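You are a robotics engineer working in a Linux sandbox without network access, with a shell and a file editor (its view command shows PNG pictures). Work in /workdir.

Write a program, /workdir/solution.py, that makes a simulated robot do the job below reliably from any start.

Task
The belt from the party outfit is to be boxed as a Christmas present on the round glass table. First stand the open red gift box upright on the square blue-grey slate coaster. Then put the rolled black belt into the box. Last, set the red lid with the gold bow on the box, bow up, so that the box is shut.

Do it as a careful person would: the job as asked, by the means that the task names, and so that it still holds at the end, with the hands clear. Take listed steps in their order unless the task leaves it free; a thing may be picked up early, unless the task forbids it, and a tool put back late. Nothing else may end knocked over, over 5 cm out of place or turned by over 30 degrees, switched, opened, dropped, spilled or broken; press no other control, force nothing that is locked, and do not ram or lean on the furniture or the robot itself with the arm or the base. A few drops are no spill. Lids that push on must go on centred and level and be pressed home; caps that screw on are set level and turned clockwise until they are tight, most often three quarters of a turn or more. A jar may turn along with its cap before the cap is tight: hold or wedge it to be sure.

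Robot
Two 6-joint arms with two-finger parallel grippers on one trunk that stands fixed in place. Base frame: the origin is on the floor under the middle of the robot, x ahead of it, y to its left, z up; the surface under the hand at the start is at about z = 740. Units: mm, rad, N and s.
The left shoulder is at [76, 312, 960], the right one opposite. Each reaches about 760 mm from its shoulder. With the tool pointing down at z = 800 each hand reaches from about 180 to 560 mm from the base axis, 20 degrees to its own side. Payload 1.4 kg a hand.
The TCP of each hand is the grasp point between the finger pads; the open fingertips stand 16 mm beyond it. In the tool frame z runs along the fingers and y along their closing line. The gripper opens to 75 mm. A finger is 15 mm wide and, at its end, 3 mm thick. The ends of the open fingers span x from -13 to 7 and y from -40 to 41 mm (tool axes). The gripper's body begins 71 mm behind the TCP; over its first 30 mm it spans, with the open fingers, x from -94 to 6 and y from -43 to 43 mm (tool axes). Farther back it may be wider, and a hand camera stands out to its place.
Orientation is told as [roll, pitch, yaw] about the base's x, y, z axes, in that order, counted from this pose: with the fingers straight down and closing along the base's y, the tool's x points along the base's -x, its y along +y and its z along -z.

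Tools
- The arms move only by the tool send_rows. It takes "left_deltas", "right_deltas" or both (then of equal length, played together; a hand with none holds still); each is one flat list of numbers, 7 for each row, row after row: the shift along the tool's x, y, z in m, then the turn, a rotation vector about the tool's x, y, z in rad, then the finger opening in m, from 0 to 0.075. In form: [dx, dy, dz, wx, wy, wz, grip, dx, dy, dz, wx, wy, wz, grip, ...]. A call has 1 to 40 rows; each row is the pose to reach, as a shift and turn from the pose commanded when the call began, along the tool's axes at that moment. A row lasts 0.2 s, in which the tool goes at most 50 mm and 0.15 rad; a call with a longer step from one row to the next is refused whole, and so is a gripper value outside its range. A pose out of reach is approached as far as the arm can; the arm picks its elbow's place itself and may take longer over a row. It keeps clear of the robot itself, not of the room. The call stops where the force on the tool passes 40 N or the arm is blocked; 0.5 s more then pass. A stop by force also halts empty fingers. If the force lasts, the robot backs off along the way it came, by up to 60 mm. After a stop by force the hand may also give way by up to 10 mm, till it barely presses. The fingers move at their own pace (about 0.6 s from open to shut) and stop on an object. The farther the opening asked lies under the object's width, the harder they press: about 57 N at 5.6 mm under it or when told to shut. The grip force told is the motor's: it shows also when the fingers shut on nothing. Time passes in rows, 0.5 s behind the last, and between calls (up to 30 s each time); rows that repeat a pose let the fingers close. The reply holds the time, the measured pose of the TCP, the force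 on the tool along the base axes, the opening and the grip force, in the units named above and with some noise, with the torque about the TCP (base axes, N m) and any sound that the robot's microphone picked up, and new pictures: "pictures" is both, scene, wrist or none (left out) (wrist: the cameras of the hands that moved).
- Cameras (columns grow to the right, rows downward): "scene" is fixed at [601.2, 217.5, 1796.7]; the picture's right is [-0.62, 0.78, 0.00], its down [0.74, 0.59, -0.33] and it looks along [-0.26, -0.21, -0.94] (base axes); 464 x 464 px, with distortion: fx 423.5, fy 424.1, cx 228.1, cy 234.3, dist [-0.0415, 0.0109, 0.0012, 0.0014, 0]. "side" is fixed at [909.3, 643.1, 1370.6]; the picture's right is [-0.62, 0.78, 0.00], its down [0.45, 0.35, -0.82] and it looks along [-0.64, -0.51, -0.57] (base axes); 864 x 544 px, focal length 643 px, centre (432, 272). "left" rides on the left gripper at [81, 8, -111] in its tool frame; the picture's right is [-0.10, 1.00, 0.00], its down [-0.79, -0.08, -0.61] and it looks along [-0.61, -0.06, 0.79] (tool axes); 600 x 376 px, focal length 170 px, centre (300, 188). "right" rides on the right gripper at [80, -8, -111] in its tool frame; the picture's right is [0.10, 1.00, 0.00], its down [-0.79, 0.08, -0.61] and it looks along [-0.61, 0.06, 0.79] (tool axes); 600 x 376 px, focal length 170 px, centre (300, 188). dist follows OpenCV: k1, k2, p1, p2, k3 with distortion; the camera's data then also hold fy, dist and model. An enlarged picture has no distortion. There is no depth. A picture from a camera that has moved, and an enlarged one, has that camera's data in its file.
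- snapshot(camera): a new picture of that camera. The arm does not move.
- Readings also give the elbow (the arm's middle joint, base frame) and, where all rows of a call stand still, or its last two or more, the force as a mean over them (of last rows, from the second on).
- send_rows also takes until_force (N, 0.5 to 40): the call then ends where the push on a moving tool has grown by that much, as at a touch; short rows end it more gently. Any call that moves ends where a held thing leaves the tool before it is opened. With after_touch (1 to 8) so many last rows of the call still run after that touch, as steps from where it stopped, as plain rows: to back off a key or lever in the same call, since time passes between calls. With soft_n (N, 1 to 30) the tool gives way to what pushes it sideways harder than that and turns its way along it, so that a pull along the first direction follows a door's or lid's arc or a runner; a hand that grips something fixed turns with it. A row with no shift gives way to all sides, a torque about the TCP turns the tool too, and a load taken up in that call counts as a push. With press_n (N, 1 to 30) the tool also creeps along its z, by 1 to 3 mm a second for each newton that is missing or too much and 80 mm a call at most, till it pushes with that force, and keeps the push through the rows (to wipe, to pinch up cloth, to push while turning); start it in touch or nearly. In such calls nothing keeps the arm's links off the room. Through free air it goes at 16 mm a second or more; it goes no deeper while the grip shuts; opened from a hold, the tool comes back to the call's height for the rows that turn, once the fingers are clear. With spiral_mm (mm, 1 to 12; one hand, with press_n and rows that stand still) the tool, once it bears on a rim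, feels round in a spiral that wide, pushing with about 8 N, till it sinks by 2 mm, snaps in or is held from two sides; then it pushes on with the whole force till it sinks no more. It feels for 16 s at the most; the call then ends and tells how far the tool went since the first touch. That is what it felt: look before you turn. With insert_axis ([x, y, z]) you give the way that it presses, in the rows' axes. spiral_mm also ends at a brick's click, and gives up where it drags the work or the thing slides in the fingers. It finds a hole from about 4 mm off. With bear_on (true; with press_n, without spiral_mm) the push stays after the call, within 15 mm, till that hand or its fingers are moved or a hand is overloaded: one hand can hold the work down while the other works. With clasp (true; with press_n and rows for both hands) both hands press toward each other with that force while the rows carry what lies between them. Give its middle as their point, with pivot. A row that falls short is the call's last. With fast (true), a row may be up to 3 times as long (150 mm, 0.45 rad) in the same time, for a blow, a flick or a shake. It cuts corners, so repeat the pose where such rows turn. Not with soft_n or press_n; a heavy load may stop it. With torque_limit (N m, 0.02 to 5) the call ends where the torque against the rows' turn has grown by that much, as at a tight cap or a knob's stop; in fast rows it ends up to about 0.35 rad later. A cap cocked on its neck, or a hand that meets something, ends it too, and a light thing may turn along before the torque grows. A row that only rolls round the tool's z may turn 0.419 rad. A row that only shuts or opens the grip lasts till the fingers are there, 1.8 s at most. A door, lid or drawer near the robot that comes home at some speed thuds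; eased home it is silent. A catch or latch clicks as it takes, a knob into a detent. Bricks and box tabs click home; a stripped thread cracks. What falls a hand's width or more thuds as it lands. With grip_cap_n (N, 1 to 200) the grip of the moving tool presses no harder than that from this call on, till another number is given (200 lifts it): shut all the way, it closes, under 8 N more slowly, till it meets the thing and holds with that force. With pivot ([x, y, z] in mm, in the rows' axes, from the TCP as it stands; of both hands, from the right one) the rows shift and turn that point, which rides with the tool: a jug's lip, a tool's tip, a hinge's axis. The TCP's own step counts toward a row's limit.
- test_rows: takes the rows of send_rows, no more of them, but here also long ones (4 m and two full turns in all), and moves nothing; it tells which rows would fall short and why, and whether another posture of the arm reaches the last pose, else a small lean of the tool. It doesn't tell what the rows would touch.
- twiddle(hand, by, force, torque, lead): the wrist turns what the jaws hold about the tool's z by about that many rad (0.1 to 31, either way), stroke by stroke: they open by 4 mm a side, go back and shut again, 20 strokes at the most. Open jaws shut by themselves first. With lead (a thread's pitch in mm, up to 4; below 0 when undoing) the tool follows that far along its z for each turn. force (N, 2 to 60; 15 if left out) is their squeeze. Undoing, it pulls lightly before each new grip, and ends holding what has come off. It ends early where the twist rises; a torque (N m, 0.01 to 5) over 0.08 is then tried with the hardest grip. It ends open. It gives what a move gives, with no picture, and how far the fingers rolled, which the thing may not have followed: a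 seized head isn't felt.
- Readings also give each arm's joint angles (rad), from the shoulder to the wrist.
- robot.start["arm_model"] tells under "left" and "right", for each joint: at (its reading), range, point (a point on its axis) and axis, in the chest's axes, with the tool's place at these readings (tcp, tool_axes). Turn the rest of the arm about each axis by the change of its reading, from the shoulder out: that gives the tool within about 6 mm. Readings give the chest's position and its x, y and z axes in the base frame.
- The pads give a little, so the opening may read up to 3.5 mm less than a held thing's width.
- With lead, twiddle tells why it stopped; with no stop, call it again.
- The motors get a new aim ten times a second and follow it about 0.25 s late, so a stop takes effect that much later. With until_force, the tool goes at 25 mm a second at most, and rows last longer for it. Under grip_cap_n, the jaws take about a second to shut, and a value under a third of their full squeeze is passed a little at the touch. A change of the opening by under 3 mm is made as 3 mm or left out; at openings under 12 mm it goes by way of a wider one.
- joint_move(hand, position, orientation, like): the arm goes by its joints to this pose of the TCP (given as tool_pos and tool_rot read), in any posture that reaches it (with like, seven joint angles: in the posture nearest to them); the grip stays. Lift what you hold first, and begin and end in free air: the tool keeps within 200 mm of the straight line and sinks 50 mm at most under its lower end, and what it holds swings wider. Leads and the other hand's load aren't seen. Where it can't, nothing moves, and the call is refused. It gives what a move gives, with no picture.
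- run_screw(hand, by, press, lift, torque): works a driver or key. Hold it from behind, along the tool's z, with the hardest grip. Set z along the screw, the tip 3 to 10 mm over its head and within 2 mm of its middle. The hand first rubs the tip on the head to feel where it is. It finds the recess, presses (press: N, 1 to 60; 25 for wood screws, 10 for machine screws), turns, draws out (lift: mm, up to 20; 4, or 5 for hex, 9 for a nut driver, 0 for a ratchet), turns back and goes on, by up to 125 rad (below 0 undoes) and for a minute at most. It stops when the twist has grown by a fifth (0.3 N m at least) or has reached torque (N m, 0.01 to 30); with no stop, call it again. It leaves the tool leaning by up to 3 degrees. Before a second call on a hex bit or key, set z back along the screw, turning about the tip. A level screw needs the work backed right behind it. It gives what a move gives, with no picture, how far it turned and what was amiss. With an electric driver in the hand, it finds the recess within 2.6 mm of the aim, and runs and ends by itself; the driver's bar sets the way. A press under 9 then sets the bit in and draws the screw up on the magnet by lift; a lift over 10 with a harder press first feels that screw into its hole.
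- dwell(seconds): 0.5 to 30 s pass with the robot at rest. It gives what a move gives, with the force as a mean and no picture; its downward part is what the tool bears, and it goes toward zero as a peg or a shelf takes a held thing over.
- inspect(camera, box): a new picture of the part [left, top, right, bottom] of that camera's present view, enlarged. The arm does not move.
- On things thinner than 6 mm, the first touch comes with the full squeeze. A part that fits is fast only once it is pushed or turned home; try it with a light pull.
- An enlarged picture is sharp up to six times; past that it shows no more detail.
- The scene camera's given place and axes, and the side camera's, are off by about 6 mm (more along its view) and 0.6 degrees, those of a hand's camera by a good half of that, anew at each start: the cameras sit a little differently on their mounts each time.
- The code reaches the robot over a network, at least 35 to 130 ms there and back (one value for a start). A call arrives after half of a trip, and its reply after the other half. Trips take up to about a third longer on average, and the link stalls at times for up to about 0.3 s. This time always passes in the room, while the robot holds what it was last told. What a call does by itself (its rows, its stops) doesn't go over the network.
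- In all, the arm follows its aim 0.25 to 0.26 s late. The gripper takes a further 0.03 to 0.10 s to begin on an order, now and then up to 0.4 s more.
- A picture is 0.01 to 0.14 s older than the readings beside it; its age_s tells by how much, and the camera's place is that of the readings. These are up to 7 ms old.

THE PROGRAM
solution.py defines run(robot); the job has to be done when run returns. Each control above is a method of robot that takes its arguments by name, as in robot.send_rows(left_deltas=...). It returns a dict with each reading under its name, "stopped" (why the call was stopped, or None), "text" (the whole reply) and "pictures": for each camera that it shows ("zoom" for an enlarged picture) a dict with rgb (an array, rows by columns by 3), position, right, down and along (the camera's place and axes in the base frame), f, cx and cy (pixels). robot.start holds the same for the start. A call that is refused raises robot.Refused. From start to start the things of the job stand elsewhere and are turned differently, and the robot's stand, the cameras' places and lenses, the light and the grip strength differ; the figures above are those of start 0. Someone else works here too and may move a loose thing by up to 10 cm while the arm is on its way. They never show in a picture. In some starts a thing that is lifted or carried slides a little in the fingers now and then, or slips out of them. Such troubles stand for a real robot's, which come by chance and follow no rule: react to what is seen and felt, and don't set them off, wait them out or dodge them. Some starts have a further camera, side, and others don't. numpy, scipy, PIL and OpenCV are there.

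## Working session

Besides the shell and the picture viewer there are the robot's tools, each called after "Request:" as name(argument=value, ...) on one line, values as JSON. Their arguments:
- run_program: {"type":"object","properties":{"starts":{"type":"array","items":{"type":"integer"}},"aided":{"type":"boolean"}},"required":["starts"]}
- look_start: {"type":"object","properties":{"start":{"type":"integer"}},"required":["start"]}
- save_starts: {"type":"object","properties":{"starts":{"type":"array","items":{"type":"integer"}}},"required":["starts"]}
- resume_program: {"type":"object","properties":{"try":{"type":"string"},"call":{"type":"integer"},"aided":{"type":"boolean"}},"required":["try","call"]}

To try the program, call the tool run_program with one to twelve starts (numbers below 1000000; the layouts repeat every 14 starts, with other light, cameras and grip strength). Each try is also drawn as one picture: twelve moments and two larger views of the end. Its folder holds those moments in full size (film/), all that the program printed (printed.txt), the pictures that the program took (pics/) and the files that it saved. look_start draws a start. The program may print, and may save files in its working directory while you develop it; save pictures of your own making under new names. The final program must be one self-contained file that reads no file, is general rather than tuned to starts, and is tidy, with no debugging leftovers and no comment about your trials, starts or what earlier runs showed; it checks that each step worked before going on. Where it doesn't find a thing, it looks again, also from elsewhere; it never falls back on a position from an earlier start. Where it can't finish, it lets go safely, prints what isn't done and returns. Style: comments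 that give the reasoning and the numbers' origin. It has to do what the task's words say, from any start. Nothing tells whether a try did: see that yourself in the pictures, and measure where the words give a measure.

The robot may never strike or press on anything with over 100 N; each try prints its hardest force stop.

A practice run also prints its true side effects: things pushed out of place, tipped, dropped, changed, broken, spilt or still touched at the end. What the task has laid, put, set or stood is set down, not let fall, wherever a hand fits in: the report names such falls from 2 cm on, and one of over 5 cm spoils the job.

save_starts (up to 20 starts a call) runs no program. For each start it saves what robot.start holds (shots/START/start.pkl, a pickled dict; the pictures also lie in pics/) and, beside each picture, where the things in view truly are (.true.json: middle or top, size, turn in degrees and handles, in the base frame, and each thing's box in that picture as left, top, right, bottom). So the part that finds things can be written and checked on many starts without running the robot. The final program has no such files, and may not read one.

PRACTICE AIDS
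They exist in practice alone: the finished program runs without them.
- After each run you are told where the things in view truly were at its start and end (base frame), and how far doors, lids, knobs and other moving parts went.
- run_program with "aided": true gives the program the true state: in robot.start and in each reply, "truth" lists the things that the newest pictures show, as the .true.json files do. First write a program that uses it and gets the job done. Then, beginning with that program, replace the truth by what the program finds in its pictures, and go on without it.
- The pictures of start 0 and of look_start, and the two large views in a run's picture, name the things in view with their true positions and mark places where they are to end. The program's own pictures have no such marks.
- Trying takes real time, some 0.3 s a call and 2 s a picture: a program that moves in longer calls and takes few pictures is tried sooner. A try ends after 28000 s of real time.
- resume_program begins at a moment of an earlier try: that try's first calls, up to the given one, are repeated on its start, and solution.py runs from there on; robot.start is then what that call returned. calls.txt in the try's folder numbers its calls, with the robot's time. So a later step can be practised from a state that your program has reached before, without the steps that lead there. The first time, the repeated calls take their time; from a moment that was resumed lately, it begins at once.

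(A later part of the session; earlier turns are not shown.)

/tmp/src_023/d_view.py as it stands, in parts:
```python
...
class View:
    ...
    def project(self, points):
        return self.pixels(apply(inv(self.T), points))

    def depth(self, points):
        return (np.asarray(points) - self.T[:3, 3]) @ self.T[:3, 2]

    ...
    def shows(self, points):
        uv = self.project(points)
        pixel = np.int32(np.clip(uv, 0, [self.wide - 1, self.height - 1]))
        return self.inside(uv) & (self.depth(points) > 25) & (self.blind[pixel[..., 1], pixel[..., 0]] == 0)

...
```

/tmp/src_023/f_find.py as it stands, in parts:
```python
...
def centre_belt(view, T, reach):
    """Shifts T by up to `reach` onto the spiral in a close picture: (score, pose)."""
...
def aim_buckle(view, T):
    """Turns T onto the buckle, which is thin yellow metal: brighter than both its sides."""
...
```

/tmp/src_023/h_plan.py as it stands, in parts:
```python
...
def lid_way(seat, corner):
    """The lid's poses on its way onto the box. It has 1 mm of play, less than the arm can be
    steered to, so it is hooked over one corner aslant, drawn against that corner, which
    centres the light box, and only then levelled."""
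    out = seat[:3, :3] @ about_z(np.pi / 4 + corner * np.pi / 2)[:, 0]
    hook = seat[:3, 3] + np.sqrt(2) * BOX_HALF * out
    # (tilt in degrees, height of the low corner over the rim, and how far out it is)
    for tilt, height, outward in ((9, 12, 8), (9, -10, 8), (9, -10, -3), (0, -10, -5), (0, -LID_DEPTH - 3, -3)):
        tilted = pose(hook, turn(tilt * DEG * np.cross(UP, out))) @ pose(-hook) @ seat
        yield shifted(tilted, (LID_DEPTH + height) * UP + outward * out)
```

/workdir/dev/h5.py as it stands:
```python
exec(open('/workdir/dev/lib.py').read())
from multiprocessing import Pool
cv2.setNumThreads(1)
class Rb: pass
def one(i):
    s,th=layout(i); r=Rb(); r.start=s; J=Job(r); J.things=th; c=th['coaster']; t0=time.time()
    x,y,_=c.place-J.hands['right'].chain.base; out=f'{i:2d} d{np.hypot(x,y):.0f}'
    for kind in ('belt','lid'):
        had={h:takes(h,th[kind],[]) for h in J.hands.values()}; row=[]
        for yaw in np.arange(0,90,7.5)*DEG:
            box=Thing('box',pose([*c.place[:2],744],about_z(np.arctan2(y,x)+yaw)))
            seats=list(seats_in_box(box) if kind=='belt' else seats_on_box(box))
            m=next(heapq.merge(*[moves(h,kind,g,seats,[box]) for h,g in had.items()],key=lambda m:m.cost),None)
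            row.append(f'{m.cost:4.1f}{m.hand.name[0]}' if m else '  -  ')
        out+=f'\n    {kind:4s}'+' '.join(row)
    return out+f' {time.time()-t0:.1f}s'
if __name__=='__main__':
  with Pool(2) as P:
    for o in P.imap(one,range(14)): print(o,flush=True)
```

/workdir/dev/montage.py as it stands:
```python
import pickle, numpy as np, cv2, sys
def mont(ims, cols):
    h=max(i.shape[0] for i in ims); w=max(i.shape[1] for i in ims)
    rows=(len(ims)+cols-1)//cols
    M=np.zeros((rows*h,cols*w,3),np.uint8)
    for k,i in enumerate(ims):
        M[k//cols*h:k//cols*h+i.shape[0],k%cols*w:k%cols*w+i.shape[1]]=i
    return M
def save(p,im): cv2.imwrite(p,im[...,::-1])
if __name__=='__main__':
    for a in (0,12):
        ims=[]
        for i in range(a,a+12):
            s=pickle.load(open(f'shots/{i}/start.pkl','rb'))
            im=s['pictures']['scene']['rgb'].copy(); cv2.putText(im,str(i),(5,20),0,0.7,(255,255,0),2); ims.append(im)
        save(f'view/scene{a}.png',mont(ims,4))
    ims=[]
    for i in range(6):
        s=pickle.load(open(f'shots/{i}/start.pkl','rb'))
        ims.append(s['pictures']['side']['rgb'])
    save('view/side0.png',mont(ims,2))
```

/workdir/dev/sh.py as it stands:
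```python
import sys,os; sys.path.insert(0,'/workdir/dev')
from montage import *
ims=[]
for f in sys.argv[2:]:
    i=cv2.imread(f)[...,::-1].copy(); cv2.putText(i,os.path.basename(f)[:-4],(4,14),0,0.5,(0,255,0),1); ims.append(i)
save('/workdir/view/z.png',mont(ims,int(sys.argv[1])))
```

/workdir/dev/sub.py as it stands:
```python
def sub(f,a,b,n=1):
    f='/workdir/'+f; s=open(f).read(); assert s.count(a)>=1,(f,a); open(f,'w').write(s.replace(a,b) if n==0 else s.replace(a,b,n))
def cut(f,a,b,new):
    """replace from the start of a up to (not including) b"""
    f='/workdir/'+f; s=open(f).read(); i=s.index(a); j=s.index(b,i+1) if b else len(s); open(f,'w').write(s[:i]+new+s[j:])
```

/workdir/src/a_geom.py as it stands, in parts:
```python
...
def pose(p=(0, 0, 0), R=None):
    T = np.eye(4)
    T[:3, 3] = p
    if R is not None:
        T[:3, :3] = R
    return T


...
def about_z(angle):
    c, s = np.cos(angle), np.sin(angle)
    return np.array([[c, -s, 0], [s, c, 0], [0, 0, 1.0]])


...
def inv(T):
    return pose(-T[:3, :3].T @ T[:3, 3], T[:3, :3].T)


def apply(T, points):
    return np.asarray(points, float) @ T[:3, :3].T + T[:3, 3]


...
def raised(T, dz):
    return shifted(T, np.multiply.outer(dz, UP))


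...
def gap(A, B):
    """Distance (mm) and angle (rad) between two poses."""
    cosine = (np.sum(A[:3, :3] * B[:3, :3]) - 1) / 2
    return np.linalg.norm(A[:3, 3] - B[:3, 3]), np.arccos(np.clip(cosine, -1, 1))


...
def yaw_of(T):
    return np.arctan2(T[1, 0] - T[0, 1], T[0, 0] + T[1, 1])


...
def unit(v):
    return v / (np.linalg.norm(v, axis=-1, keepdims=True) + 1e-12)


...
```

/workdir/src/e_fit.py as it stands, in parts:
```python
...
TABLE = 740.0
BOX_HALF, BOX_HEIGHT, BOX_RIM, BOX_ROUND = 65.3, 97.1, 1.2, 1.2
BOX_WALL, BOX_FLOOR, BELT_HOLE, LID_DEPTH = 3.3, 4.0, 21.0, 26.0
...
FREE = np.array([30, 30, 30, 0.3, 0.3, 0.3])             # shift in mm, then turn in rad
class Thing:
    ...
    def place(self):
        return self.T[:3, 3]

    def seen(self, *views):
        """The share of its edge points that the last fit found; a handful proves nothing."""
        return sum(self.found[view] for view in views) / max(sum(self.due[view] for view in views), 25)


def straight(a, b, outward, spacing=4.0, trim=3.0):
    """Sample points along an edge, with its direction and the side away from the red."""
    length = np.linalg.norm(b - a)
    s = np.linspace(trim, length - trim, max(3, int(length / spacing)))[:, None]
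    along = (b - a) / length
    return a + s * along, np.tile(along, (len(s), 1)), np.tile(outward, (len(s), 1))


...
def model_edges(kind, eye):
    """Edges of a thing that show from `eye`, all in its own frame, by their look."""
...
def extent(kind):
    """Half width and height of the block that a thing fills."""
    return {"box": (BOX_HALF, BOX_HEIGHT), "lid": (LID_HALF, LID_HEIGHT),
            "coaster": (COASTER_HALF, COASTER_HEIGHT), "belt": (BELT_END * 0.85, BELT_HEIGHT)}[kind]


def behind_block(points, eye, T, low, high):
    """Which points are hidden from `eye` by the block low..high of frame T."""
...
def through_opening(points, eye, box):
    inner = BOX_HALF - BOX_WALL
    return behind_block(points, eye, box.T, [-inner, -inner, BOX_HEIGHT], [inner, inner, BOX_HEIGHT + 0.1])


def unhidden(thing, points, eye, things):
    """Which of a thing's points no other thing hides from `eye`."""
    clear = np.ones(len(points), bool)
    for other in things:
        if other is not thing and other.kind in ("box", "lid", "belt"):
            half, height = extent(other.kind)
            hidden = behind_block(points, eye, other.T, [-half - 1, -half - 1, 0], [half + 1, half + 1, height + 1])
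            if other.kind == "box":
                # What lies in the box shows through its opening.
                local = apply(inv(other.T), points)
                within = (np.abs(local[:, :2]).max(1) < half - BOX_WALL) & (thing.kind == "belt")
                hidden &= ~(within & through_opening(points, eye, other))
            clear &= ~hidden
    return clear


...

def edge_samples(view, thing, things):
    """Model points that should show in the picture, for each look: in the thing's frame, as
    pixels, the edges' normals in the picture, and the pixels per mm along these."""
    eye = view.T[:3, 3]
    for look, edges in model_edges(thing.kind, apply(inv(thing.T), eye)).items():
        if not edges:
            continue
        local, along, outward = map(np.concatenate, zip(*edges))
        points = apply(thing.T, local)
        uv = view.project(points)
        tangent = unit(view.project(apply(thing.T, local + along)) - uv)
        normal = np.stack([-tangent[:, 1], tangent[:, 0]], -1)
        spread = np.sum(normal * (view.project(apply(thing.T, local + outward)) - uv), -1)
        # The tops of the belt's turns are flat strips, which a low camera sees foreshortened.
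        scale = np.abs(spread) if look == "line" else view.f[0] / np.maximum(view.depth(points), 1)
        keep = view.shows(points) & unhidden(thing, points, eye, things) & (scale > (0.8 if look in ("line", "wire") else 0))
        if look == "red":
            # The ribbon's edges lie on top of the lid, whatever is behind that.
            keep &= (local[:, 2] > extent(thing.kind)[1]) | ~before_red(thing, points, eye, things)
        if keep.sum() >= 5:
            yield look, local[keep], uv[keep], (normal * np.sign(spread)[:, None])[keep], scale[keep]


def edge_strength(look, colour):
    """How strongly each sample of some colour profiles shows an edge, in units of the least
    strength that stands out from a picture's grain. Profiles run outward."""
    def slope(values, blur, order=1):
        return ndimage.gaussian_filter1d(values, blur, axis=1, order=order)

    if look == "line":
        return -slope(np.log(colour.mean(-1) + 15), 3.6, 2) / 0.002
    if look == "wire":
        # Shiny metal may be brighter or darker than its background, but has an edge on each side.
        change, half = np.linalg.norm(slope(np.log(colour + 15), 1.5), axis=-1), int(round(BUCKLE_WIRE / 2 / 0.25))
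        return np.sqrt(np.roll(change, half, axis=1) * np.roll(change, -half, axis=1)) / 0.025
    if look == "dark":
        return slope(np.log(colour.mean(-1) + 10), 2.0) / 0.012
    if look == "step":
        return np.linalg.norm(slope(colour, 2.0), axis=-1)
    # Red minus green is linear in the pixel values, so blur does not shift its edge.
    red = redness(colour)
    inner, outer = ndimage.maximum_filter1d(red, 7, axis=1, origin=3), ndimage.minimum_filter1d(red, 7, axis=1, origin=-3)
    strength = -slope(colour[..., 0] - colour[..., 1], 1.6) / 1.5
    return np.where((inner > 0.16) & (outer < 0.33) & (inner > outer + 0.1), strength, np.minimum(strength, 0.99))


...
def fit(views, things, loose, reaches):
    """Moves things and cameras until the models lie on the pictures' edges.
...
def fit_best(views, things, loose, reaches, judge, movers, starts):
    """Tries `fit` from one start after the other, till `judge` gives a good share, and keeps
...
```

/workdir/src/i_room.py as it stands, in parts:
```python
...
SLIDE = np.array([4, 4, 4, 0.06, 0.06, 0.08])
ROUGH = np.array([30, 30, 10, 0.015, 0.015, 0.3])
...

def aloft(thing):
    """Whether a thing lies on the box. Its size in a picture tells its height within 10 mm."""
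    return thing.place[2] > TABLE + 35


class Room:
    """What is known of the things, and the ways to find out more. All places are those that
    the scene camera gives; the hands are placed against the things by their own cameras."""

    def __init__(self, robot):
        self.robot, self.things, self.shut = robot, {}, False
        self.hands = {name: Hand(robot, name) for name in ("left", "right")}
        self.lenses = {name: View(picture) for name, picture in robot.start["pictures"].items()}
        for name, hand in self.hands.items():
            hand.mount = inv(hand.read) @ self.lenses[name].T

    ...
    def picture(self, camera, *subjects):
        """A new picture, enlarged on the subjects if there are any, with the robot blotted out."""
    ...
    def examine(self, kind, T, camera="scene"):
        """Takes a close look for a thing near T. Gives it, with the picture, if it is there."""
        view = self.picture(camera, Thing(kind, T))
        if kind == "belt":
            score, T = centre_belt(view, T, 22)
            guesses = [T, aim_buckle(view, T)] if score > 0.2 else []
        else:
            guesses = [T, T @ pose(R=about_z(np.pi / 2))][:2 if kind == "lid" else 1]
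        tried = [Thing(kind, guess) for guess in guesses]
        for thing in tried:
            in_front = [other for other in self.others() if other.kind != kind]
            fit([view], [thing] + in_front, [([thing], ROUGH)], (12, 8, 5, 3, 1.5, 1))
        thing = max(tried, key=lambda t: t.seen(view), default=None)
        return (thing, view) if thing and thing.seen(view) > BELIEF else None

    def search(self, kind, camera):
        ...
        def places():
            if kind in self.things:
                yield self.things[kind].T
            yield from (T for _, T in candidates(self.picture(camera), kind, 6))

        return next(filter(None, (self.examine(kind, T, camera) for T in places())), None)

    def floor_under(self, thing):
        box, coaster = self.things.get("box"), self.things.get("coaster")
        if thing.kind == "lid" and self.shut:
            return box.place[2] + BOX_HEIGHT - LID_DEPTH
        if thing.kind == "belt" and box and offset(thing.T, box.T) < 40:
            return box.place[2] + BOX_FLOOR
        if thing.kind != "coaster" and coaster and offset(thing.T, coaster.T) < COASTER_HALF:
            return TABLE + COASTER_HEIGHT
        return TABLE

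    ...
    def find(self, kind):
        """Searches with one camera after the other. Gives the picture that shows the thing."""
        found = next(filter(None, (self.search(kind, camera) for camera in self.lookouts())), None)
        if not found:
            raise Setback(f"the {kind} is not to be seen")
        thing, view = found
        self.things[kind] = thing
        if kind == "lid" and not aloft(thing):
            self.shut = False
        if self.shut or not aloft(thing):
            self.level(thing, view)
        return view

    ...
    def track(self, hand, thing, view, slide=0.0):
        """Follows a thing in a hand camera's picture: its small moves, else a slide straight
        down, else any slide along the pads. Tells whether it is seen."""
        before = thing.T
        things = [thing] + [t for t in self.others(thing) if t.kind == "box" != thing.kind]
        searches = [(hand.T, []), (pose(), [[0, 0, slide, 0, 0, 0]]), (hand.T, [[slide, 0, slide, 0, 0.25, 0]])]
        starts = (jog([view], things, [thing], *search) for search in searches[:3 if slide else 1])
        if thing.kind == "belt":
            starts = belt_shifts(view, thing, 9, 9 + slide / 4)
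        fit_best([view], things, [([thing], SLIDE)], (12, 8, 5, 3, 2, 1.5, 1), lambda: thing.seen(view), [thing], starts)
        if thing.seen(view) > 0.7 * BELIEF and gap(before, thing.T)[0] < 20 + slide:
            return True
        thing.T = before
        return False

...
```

```bash
cd /workdir && grep -v " go " runs/025_start22/log.txt | cut -c1-230 | sed -n 111,175p; grep -h "examine lid" runs/025_start*/log.txt | awk '{print $NF}' | sort | uniq -c | sort -k2 | awk '{split($2,a,/[:of]+/); printf "%s:%.2f ", $2, a[2]/a[3]}'
```

```text
183 watch_load r dE [ 0.1  0.3 -0.3] 0.4 E [-3.8  1.9  5.4] [ 1.  -7.8 -3.7] | lid:129of147/99of147 box:168of168/52of73 sp [0.6 0.5 0.4 0.4 0.3 0.5]
      load [383.5 246.2 862.7] y58.3 t9.3 true [374.0, 247.0, 890.0] y-121.0 t9 foot 849.0 | box [390.7 251.6 744.1] y58.5 t0.5 true [385.0, 252.0, 793.0] y-31.0 t0 foot 744.0 | rel [ -7.6   2.8 118.7] y-0.2 t8.9
188 check_load d [0.  0.1 1.3] [ 0.4 -0.4 -0.1] w16.7 | lid:15of18 box:2of24 [393.6 250.9 812.2] y58.7 t0.6 true [386.0, 253.0, 843.0] y-122.0 t1 foot 815.0
189 grip r to 50.0 w49.6 z861.2
191 track True lid [391.8 252.8 817.1] y59.7 t5.6 true [386.0, 252.0, 841.0] y-122.0 t0 foot 815.0 | lid:113of148 box:2of13
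194 examine lid scene [390.  253.2 812.2] y148.3 t5.5 | lid:86of131 box:39of39
194 find lid [390.  253.2 812.2] y148.3 t5.5 true [386.0, 252.0, 841.0] y-122.0 t0 foot 815.0
194 choose lid left c1.1 pitch 26 m0.80/0.84 skew 0 seat [390.2 251.3 815.2] y148.5 t0.5
197 sight l dE [ -7.6 -10.4  -2.8] 5.7 E [ -3.  -11.2  -5.6] [-2.3 -1.8 -0.1] | lid:74of95/74of95 box:20of27/15of28 sp [1.1 2.  0.6 0.7 0.4 1.1]
197 choose lid left c1.1 pitch 26 m0.87/0.92 skew 0 seat [390.2 251.3 815.2] y148.5 t0.5
200 sight l dE [ 1.1 -1.7  2.3] 0.5 E [ -1.9 -12.3  -4. ] [-2.4 -1.6  0.7] | lid:67of85/65of85 box:18of27/13of29 sp [0.9 1.7 0.5 0.6 0.3 1.2]
Setback: the fingers did not get down beside the lid.
205 examine lid scene [392.7 250.4 812.1] y148.7 t5.5 | lid:73of111 box:5of32
205 find lid [392.7 250.4 812.1] y148.7 t5.5 true [387.0, 251.0, 841.0] y-121.0 t0 foot 815.0
205 choose lid left c2.3 pitch 50 m0.48/0.47 skew 10 seat [390.2 251.3 815.2] y-121.5 t0.5
208 sight l dE [3.1 0.3 4.8] 1.5 E [ -0.2 -10.8   2.1] [-2.3  0.6  1.4] | lid:50of70/49of70 box:8of12/9of12 sp [9.7 3.4 7.2 1.6 1.6 1.9]
208 choose lid left c2.3 pitch 50 m0.43/0.46 skew 10 seat [390.2 251.3 815.2] y-121.5 t0.5
211 sight l dE [ 5.   2.8 -2.1] 3.1 E [ 4.9 -8.  -0.1] [ 0.1 -1.3  2. ] | lid:40of70/40of70 box:36of44/34of44 sp [2.9 3.8 1.2 0.6 0.5 0.8]
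Setback: the fingers did not get down beside the lid.
216 examine lid scene no [392.2 250.2 812.1] y148.2 t5.5 | lid:39of127 box:5of81
218 examine lid scene no [375.  252.5 740. ] y66.0 t0.0 | lid:23of59 box:13of171
219 examine lid scene no [412.5 237.5 740. ] y66.0 t0.0 | lid:21of83 box:6of148
220 examine lid scene no [370.  212.5 740. ] y168.0 t0.0 | lid:23of88 box:9of145
221 examine lid scene no [450.  222.5 740. ] y72.0 t0.0 | lid:30of145 box:7of102
222 examine lid scene no [390. 290. 740.] y162.0 t0.0 | lid:4of64 box:8of145
223 examine lid scene no [337.5 270.  740. ] y66.0 t0.0 | lid:23of81 box:7of152
224 examine lid side no [392.2 250.2 812.1] y148.2 t5.5 | lid:40of114 box:0of80
226 examine lid side no [407.5 252.5 740. ] y168.0 t0.0 | lid:0of44 box:8of124
227 examine lid side [391.5 163.1 740.5] y65.2 t0.1 | lid:62of82 box:7of101
227 find lid [391.5 162.6 740. ] y65.2 t0.0 true [391.0, 247.0, 841.0] y-115.0 t0 foot 815.0
228 examine box scene no [390.7 251.6 744.1] y58.5 t0.5 | box:88of209 lid:0of58
230 examine box scene no [457.5 275.  740. ] y63.0 t0.0 | box:6of231 lid:0of38 coa:5of18
231 examine box scene no [322.5 135.  740. ] y78.0 t0.0 | box:12of230 lid:0of85 coa:4of19
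232 examine box scene no [417.5 177.5 740. ] y63.0 t0.0 | box:17of161 lid:0of77 coa:7of54
233 examine box scene no [330. 220. 740.] y69.0 t0.0 | box:17of203 lid:0of43 coa:7of33
234 examine box scene no [360.  317.5 740. ] y72.0 t0.0 | box:14of263 lid:0of44 coa:5of26
235 examine box scene no [360. 120. 740.] y60.0 t0.0 | box:4of203 lid:0of86 coa:0of12
236 examine box side [389.8 241.8 747.9] y64.8 t0.4 | box:90of110 lid:63of68
236 find box [389.4 238.9 744. ] y64.7 t0.0 true [391.0, 246.0, 793.0] y-25.0 t0 foot 744.0
236 choose lid right c2.0 pitch 50 m1.06/0.55 skew 0 seat [389.4 238.9 815.1] y64.7 t0.0
239 sight SETBACK the lid is not where it was | lid:0of124/0of124 box:61of136/4of28
Setback: the lid is not where it was.
242 examine lid scene no [391.5 162.6 740. ] y65.2 t0.0 | lid:0of119 box:10of94
244 examine lid scene [378.  257.2 741.2] y65.4 t0.1 | lid:43of50 box:22of146
244 find lid [378.7 256.8 744. ] y65.4 t0.0 true [391.0, 247.0, 841.0] y-115.0 t0 foot 815.0
245 examine box scene no [389.4 238.9 744. ] y64.7 t0.0 | box:76of147 lid:69of76
247 examine box scene no [337.5 132.5 740. ] y60.0 t0.0 | box:32of265 lid:10of36
248 examine box scene no [330.  217.5 740. ] y72.0 t0.0 | box:0of196 lid:30of83
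249 examine box scene no [455. 275. 740.] y63.0 t0.0 | box:1of219 lid:28of87
250 examine box scene no [417.5 177.5 740. ] y63.0 t0.0 | box:2of208 lid:33of78
251 examine box scene no [360.  317.5 740. ] y72.0 t0.0 | box:0of198 lid:26of77
252 examine box scene no [292.5 147.5 740. ] y75.0 t0.0 | box:20of276 lid:20of55
253 examine box side no [389.4 238.9 744. ] y64.7 t0.0 | box:60of198 lid:0of90
255 examine box side no [387.5 240.  740. ] y66.0 t0.0 | box:73of199 lid:0of98
256 examine box side no [375.  297.5 740. ] y18.0 t0.0 | box:2of184 lid:0of41
257 examine box side no [472.5 422.5 740. ] y24.0 t0.0 | box:0of255 lid:0of85
258 examine box side no [475. 370. 740.] y78.0 t0.0 | box:1of236 lid:0of119
259 examine box side no [515. 195. 740.] y60.0 t0.0 | box:25of304 lid:0of109
260 examine box side no [330.  202.5 740. ] y66.0 t0.0 | box:13of178 lid:0of94
262 examine box left no [389.4 238.9 744. ] y64.7 t0.0 | box:7of109
264 examine box left no [387.5 270.  740. ] y66.0 t0.0 | box:13of83 lid:0of6
265 examine box left no [517.5 155.  740. ] y69.0 t0.0 | box:17of272 lid:0of13
266 examine box left no [542.5 202.5 740. ] y69.0 t0.0 | box:40of240 lid:0of13
267 examine box left no [402.5  85.  740. ] y30.0 t0.0 | box:3of184 lid:0of11
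268 examine box left no [465. 170. 740.] y72.0 t0.0 | box:30of206
bel:0of9:0.00 bel:9of9:1.00 awk: cmd. line:1: (FILENAME=- FNR=3) fatal: division by zero attempted
```

```bash
cd /workdir && python3 - <<'E'
import glob,re
for kind in ('lid','box','belt','coaster'):
    print(kind)
    for f in sorted(glob.glob('runs/02[35]_start*/log.txt')):
        o=[]
        for l in open(f):
            m=re.match(rf'\s*\d+ examine {kind} scene \[.*\| {kind[:3]}:(\d+)of(\d+)',l)
            if m: o.append(f'{int(m[1])/int(m[2]):.2f}/{m[2]}')
        print('  ',f[5:-8],' '.join(o[:9]))
E
python3 dev/sh.py 3 runs/025_start22/o059.jpg runs/025_start22/o191.jpg runs/025_start22/o194.jpg runs/025_start22/o169.jpg runs/025_start22/o188.jpg runs/025_start22/o227.jpg
```

```text
lid
   023_start10 0.73/190 0.74/190 0.74/190 0.74/190 0.74/190 0.74/190 0.51/90
   023_start11 0.68/190 0.68/190 0.68/190 0.68/190 0.68/190 0.63/115
   023_start12 0.71/190 0.71/190 0.71/190 0.71/190 0.70/190 0.84/76
   023_start13 0.73/190 0.74/190 0.74/190 0.75/190 0.75/190 0.74/190 0.93/76
   023_start14 0.75/190 0.74/190 0.75/190 0.75/190 0.62/124
   023_start15 0.68/190 0.68/190 0.69/190 0.68/190 0.70/190 0.67/156
   023_start16 0.75/190 0.74/190 0.74/190 0.74/190 0.66/157
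   023_start3 0.65/190 0.64/190 0.65/190 0.65/190 0.65/190 0.64/190 0.67/150
   023_start5 0.75/190 0.75/190 0.75/190 0.75/190 0.98/43
   023_start7 0.74/190 0.74/190 0.74/190 0.74/190 0.73/190 0.63/118
   023_start8 0.71/190 0.70/190 0.69/190 0.70/190 0.69/190 0.69/190 0.71/190 0.59/106
   023_start9 0.73/190 0.73/190 0.74/190 0.74/190 0.73/190 0.70/143
   025_start17 0.66/190 0.67/190 0.67/190 0.68/190 0.63/101
   025_start19 0.74/190 0.75/190 0.75/190 0.75/190 0.63/124
   025_start20 0.71/190 0.71/190 0.71/190 0.71/190 0.64/116
   025_start21 0.72/190 0.72/190 0.72/190 0.72/190 0.72/190 0.62/117
   025_start22 0.68/190 0.68/190 0.68/190 0.68/190 0.68/190 0.66/131 0.66/111 0.86/50 0.86/50
   025_start23 0.72/190 0.72/190 0.72/190 0.72/190 0.65/125
   025_start24 0.72/190 0.73/190 0.73/190 0.72/190 0.73/176
   025_start25 0.70/190 0.72/190 0.71/190 0.71/190 0.71/190 0.63/124
   025_start26 0.73/190 0.74/190 0.74/190 0.75/190 0.75/190 0.75/190 0.67/125
   025_start27 0.69/190 0.69/190 0.69/190 0.69/190 0.69/190 0.63/115
   025_start28 0.72/190 0.72/190 0.72/190 0.72/190 0.71/190 0.65/156
   025_start29 0.70/190 0.72/190 0.70/190 0.71/190 0.65/138
box
   023_start10 0.98/304 0.98/304 0.98/304 0.98/304 0.98/304 0.98/304
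   023_start11 0.96/304 0.97/304 1.00/256 0.98/304 0.98/304
   023_start12 0.98/304 0.98/304 0.98/304 0.98/304 0.98/304
   023_start13 0.99/304 0.98/304 1.00/304 0.98/304 0.98/304 0.98/304
   023_start14 0.98/304 0.98/304 0.98/304 0.98/304
   023_start15 0.99/304 0.99/304 0.98/304 0.99/304 0.99/297
   023_start16 0.98/304 0.98/304 1.00/304 1.00/304
   023_start3 1.00/256 1.00/256 1.00/304 1.00/304 1.00/304 1.00/304
   023_start5 1.00/304 1.00/304 0.98/304 0.98/304
   023_start7 0.98/304 0.98/304 0.97/304 0.97/302 0.98/304
   023_start8 0.98/304 0.98/304 0.98/304 0.98/304 0.98/304 0.98/304 0.98/304
   023_start9 0.98/304 0.98/304 0.98/304 0.98/303 0.98/304
   025_start17 0.98/304 0.98/304 0.98/304 0.99/304
   025_start19 1.00/304 1.00/304 0.98/304 0.98/304
   025_start20 0.99/304 0.99/304 0.98/304 0.98/304
   025_start21 1.00/304 1.00/304 1.00/304 1.00/304 1.00/304
   025_start22 1.00/304 1.00/304 0.98/304 0.98/304 0.98/304
   025_start23 0.92/304 0.92/304 0.98/304 0.98/304
   025_start24 0.98/304 0.98/304 1.00/256 1.00/256
   025_start25 0.99/304 0.99/304 0.98/304 0.99/304 0.99/304
   025_start26 0.98/304 0.99/304 1.00/304 1.00/304 0.98/304 0.98/304
   025_start27 1.00/304 1.00/304 0.98/304 0.98/304 0.98/304
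   025_start28 0.97/304 0.97/304 0.99/304 0.98/304 0.98/304
   025_start29 0.91/304 0.91/304 1.00/256 1.00/256
belt
   023_start10 0.85/258 0.85/259 0.85/259 0.88/207 0.90/207 0.92/231
   023_start11 0.93/260 0.92/278 0.92/278 0.91/262
   023_start12 0.85/255 0.84/259 0.83/259 0.91/233
   023_start13 0.88/259 0.90/278 0.93/278 0.90/278 0.88/265 0.98/193
   023_start14 0.94/280 0.87/280 0.94/280 0.90/210
   023_start15 0.87/231 0.87/267 0.87/267 0.85/267 0.90/230
   023_start16 0.90/235 0.87/276 0.88/276 0.89/269
   023_start3 0.91/272 0.94/272 0.95/272 0.91/259 0.81/249
   023_start5 0.82/228 0.80/268 0.82/267 0.86/271
   023_start7 0.94/233 0.93/271 0.93/271 0.90/206
   023_start8 0.85/269 0.83/269 0.83/269 0.83/269 0.83/269 0.90/228
   023_start9 0.97/254 0.95/272 0.94/272 0.82/261
   025_start17 0.90/264 0.90/271 0.90/271 0.90/188
   025_start19 0.80/240 0.77/272 0.82/271 0.91/266
   025_start20 0.93/280 0.93/280 0.96/280 0.83/246
   025_start21 0.96/227 0.92/265 0.93/265 0.91/265 0.85/274
   025_start22 0.94/273 0.93/278 0.90/259 0.85/271
   025_start23 0.92/219 0.84/263 0.85/264 0.92/270
   025_start24 0.84/281 0.85/280 0.84/280 0.90/253
   025_start25 0.85/249 0.89/264 0.93/243
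   025_start26 0.97/251 0.96/271 0.94/271 0.94/271 0.94/271 0.89/237
   025_start27 0.89/271 0.90/271 0.90/271 0.90/271 0.85/253
   025_start28 0.95/242 0.90/262 0.93/263 0.92/263 0.89/240
   025_start29 0.87/239 0.86/268 0.90/267 0.91/207
coaster
   023_start10 1.00/98 1.00/98
   023_start11 1.00/98 1.00/98 1.00/98
   023_start12 1.00/98 1.00/98
   023_start13 1.00/98 1.00/98 1.00/98
   023_start14 0.97/98 0.97/98
   023_start15 1.00/98 1.00/98 1.00/98
   023_start16 1.00/98 1.00/98
   023_start3 1.00/98 1.00/98
   023_start5 1.00/98 1.00/98
   023_start7 1.00/98 1.00/98
   023_start8 0.74/98 1.00/98 1.00/98 1.00/98
   023_start9 1.00/98 1.00/98
   025_start17 1.00/98 1.00/98
   025_start19 0.98/98 0.99/98
   025_start20 1.00/98 1.00/98
   025_start21 0.97/98 1.00/98 1.00/98
   025_start22 1.00/98 1.00/98
   025_start23 0.98/98 0.98/98
   025_start24 0.99/92 1.00/92
   025_start25 1.00/98 1.00/98
   025_start26 1.00/98 1.00/98 1.00/98 1.00/98
   025_start27 1.00/98 1.00/98
   025_start28 1.00/98 1.00/98 0.97/98
   025_start29 1.00/92 1.00/92
```

View /workdir/view/z.png

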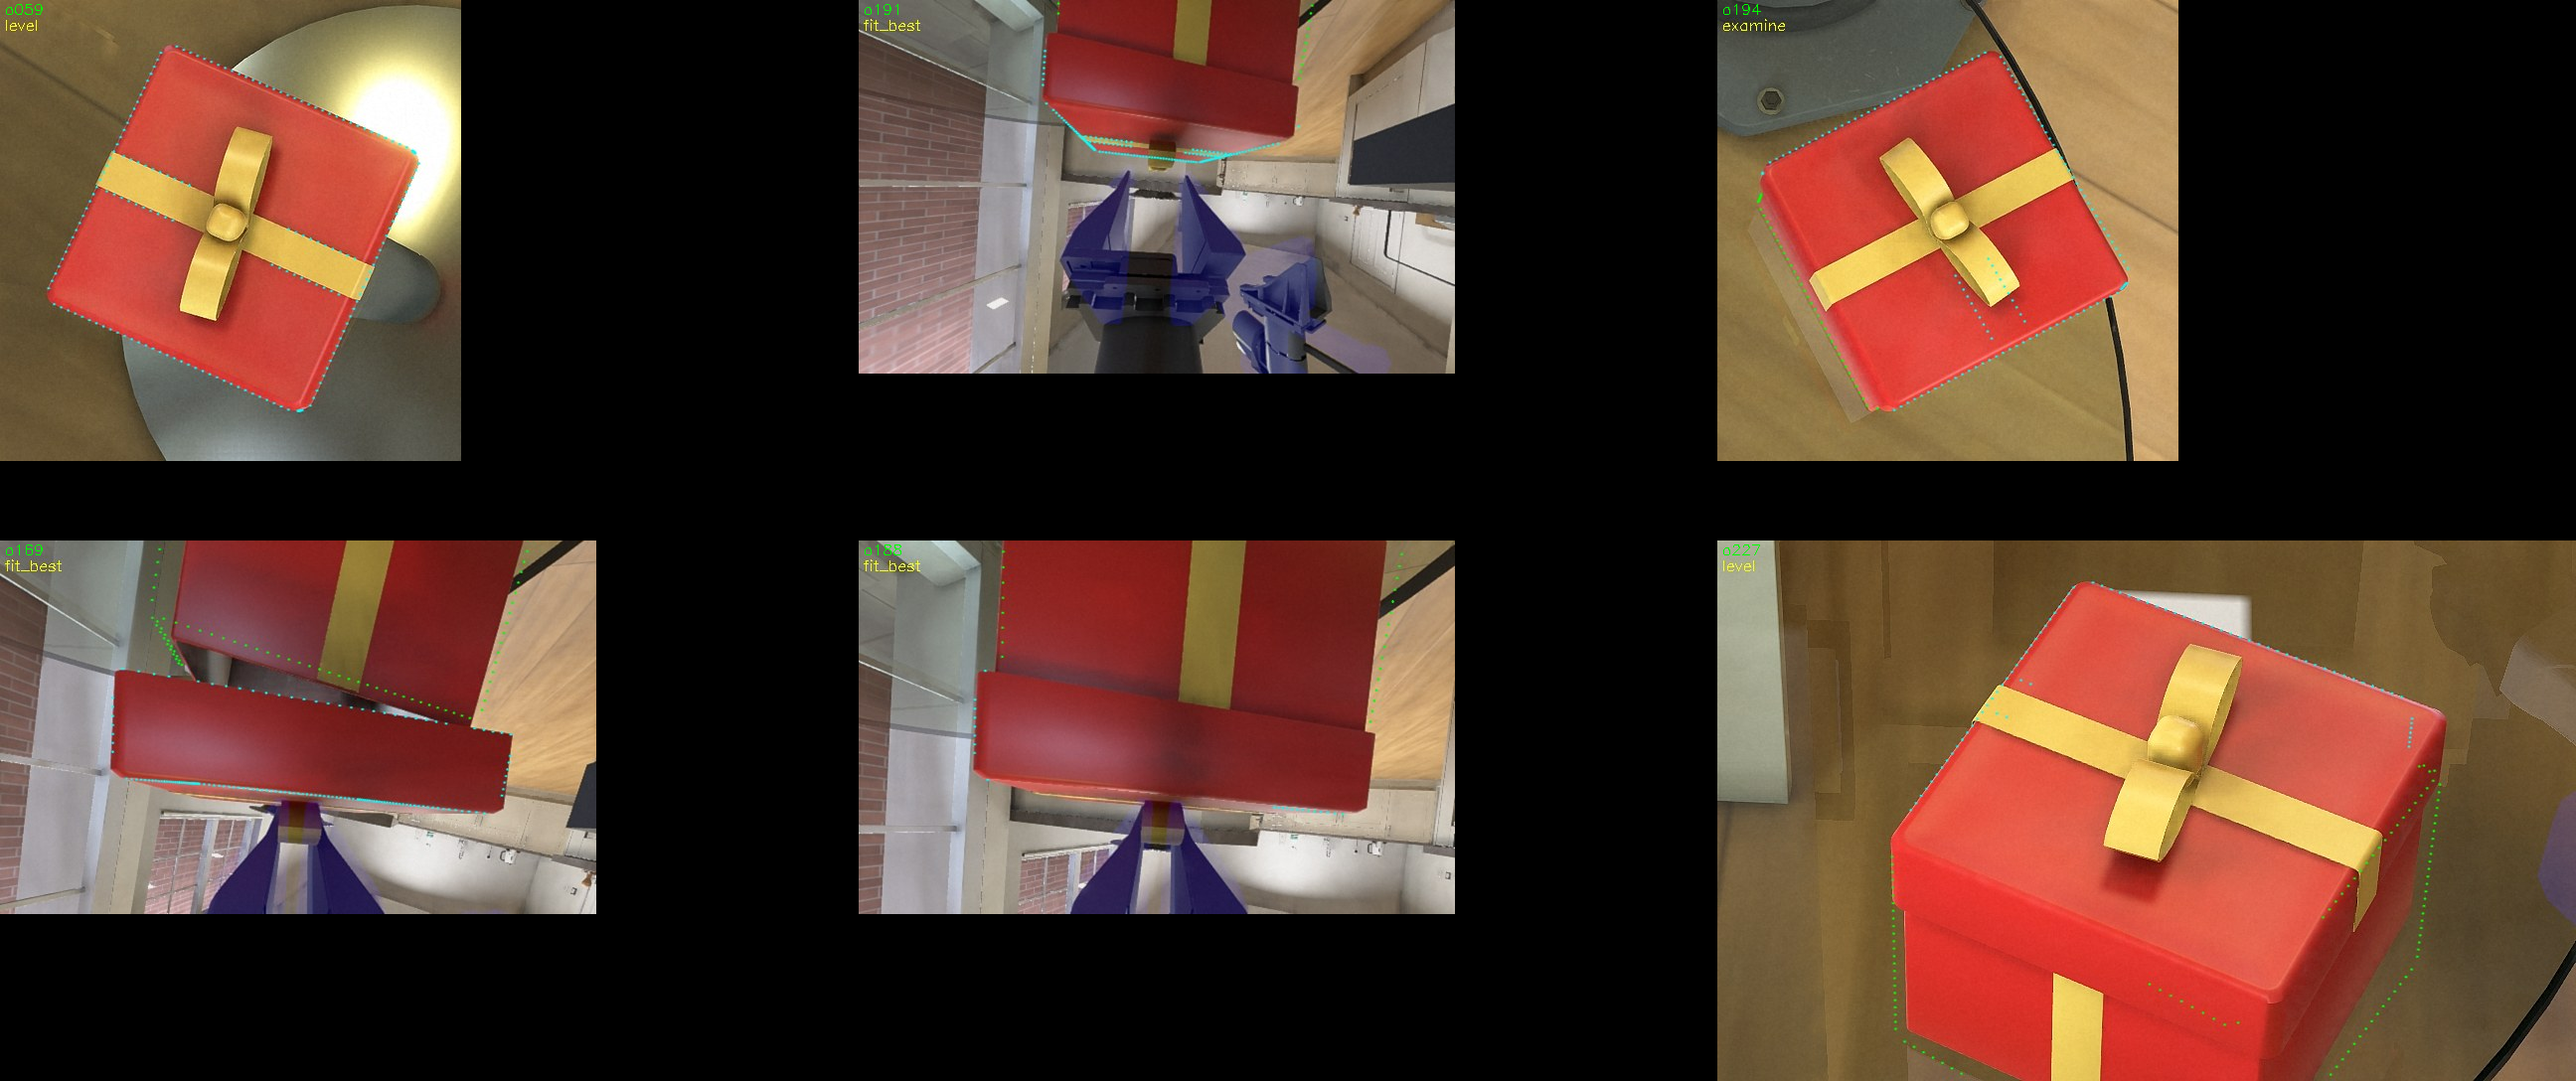

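```bash
cd /workdir && cp -r src dev/src_025 && cat > /tmp/p1.py <<'E'
exec(open('/workdir/dev/sub.py').read())
F='src/e_fit.py'
sub(F,'''def straight(a, b, outward''','''def aloft(thing):
    """Whether a thing is off the table. Its size in a picture tells its height within 10 mm."""
    return thing.place[2] > TABLE + 35


def straight(a, b, outward''')
cut(F,'def unhidden(','def edge_samples(','''def neighbours(thing, things):
    """The things that may hide this one or lie behind it. Where lid and box would stand in
    each other's place, one of them isn't there, so neither may excuse the other's edges."""
    def clash(other):
        return {thing.kind, other.kind} == {"lid", "box"} and not (aloft(thing) or aloft(other)) and gap(thing.T, other.T)[0] < 125

    return [other for other in things if other is not thing and other.kind in ("box", "lid", "belt") and not clash(other)]


def unhidden(thing, points, eye, others):
    """Which of a thing's points none of the others hides from `eye`."""
    clear = np.ones(len(points), bool)
    # A lid that is carried, or is on the box, has nothing in front of it.
    for other in [] if thing.kind == "lid" and aloft(thing) else others:
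        half, height = extent(other.kind)
        hidden = behind_block(points, eye, other.T, [-half - 1, -half - 1, 0], [half + 1, half + 1, height + 1])
        if (thing.kind, other.kind) == ("belt", "box"):
            # What lies in the box shows through its opening.
            within = np.abs(apply(inv(other.T), points)[:, :2]).max(1) < half - BOX_WALL
            hidden &= ~(within & through_opening(points, eye, other))
        clear &= ~hidden
    return clear


def before_red(points, eye, others):
    """Which points have red card behind them, where a red edge doesn't show."""
    backed, far = np.zeros(len(points), bool), eye + 10 * (points - eye)
    for other in (t for t in others if t.kind != "belt"):
        half, height = extent(other.kind)
        hit = behind_block(far, eye, other.T, [-half - 2, -half - 2, -2], [half + 2, half + 2, height + 1])
        if other.kind == "box" and apply(inv(other.T), eye)[2] > height:
            hit &= ~through_opening(far, eye, other)
        backed |= hit
    return backed


''')
cut(F,'    eye = view.T[:3, 3]\n    for look, edges in model_edges','def edge_strength(','''    eye, others = view.T[:3, 3], neighbours(thing, things)
    for look, edges in model_edges(thing.kind, apply(inv(thing.T), eye)).items():
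        if not edges:
            continue
        local, along, outward = map(np.concatenate, zip(*edges))
        points = apply(thing.T, local)
        uv = view.project(points)
        tangent = view.project(apply(thing.T, local + along)) - uv
        normal = unit(tangent)[:, ::-1] * [-1, 1]
        spread = np.sum(normal * (view.project(apply(thing.T, local + outward)) - uv), -1)
        # The tops of the belt's turns are flat strips, which a low camera sees foreshortened.
        scale = np.abs(spread) if look == "line" else view.f[0] / np.maximum(view.depth(points), 1)
        keep = view.shows(points) & unhidden(thing, points, eye, others) & (scale > (0.8 if look in ("line", "wire") else 0))
        if look == "red":
            # The ribbon's edges lie on top of the lid, whatever is behind that.
            keep &= (local[:, 2] > extent(thing.kind)[1]) | ~before_red(points, eye, others)
            # An edge seen end on has its points crowded on a few pixels; they are thinned out.
            density = np.minimum(np.linalg.norm(tangent, axis=1) / (0.6 * scale), 1)
            keep &= np.diff(np.floor(np.cumsum(density)), prepend=0) > 0
        if keep.sum() >= 5:
            yield look, local[keep], uv[keep], (normal * np.sign(spread)[:, None])[keep], scale[keep]


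''')
F='src/i_room.py'
cut(F,'def aloft(thing):','class Room:','')
sub(F,'self.robot, self.things, self.shut = robot, {}, False','self.robot, self.things = robot, {}')
cut(F,'        view = self.picture(camera, Thing(kind, T))','        thing = max(tried','''        T = pose(T[:3, 3], about_z(yaw_of(T)))
        view = self.picture(camera, Thing(kind, T))
        if kind == "belt":
            score, T = centre_belt(view, T, 22)
            guesses = [T, aim_buckle(view, T)] if score > 0.2 else []
        else:
            guesses = [T, T @ pose(R=about_z(np.pi / 2))][:2 if kind == "lid" else 1]
        tried, others = [Thing(kind, guess) for guess in guesses], [t for t in self.others() if t.kind != kind]
        for thing in tried:
            fit([view], [thing] + others, [([thing], FREE if aloft(thing) else ROUGH)], (12, 8, 5, 3, 1.5, 1))
''')
sub(F,'''                yield self.things[kind].T
''','''                yield self.things[kind].T
            if kind == "lid" and "box" in self.things:
                yield raised(self.things["box"].T, BOX_HEIGHT - LID_DEPTH / 2)
''')
sub(F,'if thing.kind == "lid" and self.shut:','if thing.kind == "lid" and aloft(thing):')
sub(F,'''        if kind == "lid" and not aloft(thing):
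            self.shut = False
        if self.shut or not aloft(thing):
''','''        if not aloft(thing):
''')
sub(F,'''        fit_best([view], things, [([thing], SLIDE)], (12, 8, 5, 3, 2, 1.5, 1), lambda: thing.seen(view), [thing], starts)
''','''        # Of two poses that fit about as well, the one nearer to the last is the likelier.
        fit_best([view], things, [([thing], SLIDE)], (12, 8, 5, 3, 2, 1.5, 1),
                 lambda: thing.seen(view) - np.dot(gap(before, thing.T), [0.005, 1.0]), [thing], starts)
''')
F='src/h_plan.py'
sub(F,'((9, 12, 8), (9, -10, 8), (9, -10, -3), (0, -10, -5), (0, -LID_DEPTH - 3, -3))','((9, 12, 8), (9, -10, 8), (9, -10, -5), (0, -10, -7), (0, -18, -7), (0, -LID_DEPTH - 3, -2))')
E
python3 /tmp/p1.py; grep -n "candidates(\|floor=" src/*.py; sed -i 's/^class Rb: pass/class Rb: Refused=Exception/' dev/h2.py dev/h4.py dev/h5.py; OMP_NUM_THREADS=1 timeout 550 python3 dev/h5.py
```

```text
src/f_find.py:136:def candidates(view, kind, count, floor=TABLE):
src/i_room.py:93:            yield from (T for _, T in candidates(self.picture(camera), kind, 6))
 0 d569
    belt 3.0r  3.0r  3.0r  3.1r  3.4r  4.3r  5.4r  5.4r  4.0r  3.2r  3.1r  3.0r
    lid  1.2r  1.2r  1.2r  1.3r  1.3r  1.4r  1.3r  1.3r  1.2r  1.2r  1.2r  1.2r 0.6s
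 1 d493
    belt 3.0r  3.0r  3.0r  3.0r  3.0r  3.0r  3.0r  3.0r  3.0r  3.0r  3.0r  3.0r
    lid  1.3r  1.3r  1.3r  1.3r  1.3r  1.3r  1.3r  1.3r  1.3r  1.3r  1.3r  1.3r 1.8s
 2 d535
    belt 2.8r  2.8r  2.8r  2.8r  2.8r  2.8r  2.8r  2.8r  2.8r  2.8r  2.8r  2.8r
    lid  1.9r  1.9r  1.9r  1.9r  2.0r  2.0r  2.0r  1.9r  1.9r  1.9r  1.9r  1.9r 0.7s
 3 d372
    belt 3.0r  3.0r  3.0r  3.0r  3.0r  3.0r  3.0r  3.0r  3.0r  3.0r  3.0r  3.0r
    lid  2.1l  2.1l  2.1l  2.1l  2.1l  2.1l  2.1l  2.1l  2.2l  2.6l  3.0r  2.2l 1.7s
 4 d554
    belt 2.9r  2.9r  2.9r  2.9r  3.0r  3.1r  3.3r  3.2r  3.0r  3.0r  2.9r  2.9r
    lid  1.7r  1.7r  1.6l  1.5l  1.5l  1.5l  1.5l  1.6l  1.5l  1.5l  1.6l  1.7l 0.7s
 5 d520
    belt 2.8r  2.8r  2.8r  2.8r  2.8r  2.8r  2.8r  2.8r  2.8r  2.8r  2.8r  2.8r
    lid  1.2r  1.2r  1.2r  1.2r  1.2r  1.2r  1.2r  1.2r  1.2r  1.2r  1.2r  1.2r 0.8s
 6 d412
    belt 3.0r  3.0r  3.0r  3.0r  3.0r  3.0r  3.0r  3.0r  3.0r  3.0r  3.0r  3.0r
    lid  1.1r  1.1r  1.1r  1.1r  1.1r  1.1r  1.1r  1.1r  1.1r  1.1r  1.1r  1.1r 1.6s
 7 d553
    belt 2.8r  2.8r  2.8r  2.8r  2.9r  2.9r  3.1r  3.0r  2.9r  2.9r  2.8r  2.8r
    lid  1.5l  1.5r  1.5l  1.5l  1.5l  1.5l  1.5l  1.5l  1.5l  1.5l  1.5l  1.5l 0.4s
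 8 d632
    belt 3.3l  3.3l  3.3l  3.3l  3.3l  3.3l  3.3l  3.3l  3.3l  3.3l  3.3l  3.3l
    lid  1.6r  1.6r  1.6r  1.7r  1.7r  1.9r  1.7r  1.7r  1.6r  1.6r  1.6r  1.6r 0.7s
 9 d553
    belt 2.9l  2.9l  2.9l  2.9l  2.9l  2.9l  2.9l  2.9l  2.9l  2.9l  2.9l  2.9l
    lid  1.6l  1.4l  1.3l  1.3l  1.3l  1.3l  1.3l  1.3l  1.3l  1.3l  1.4l  1.5l 0.9s
10 d555
    belt 2.8r  2.8r  2.8r  2.9r  2.9r  3.0r  3.3r  3.1r  2.9r  2.9r  2.9r  2.8r
    lid  2.3r  2.3r  2.3r  2.3r  2.3r  2.3r  2.3r  2.3r  2.3r  2.3r  2.3r  2.3r 0.6s
11 d591
    belt 2.8l  2.8l  2.8l  2.8l  2.8l  2.8l  2.8l  2.8l  2.8l  2.8l  2.8l  2.8l
    lid  1.3r  1.3r  1.3r  1.4r  1.4l  1.4l  1.4r  1.4r  1.3r  1.3r  1.3r  1.3r 1.3s
12 d538
    belt 3.1r  3.1r  3.1r  3.1r  3.1r  3.1r  3.2r  3.2r  3.2r  3.1r  3.1r  3.1r
    lid  1.3r  1.3r  1.3r  1.3r  1.3r  1.4r  1.3r  1.3r  1.3r  1.3r  1.3r  1.3r 1.0s
13 d590
    belt 4.4r  4.4r  4.7r  5.4r  7.6r   -     -     -     -     -    6.7r  4.9r
    lid  1.3r  1.3r  1.3r  1.4r  1.4r  1.5r  1.4r  1.4r  1.3r  1.3r  1.3r  1.3r 0.3s
```

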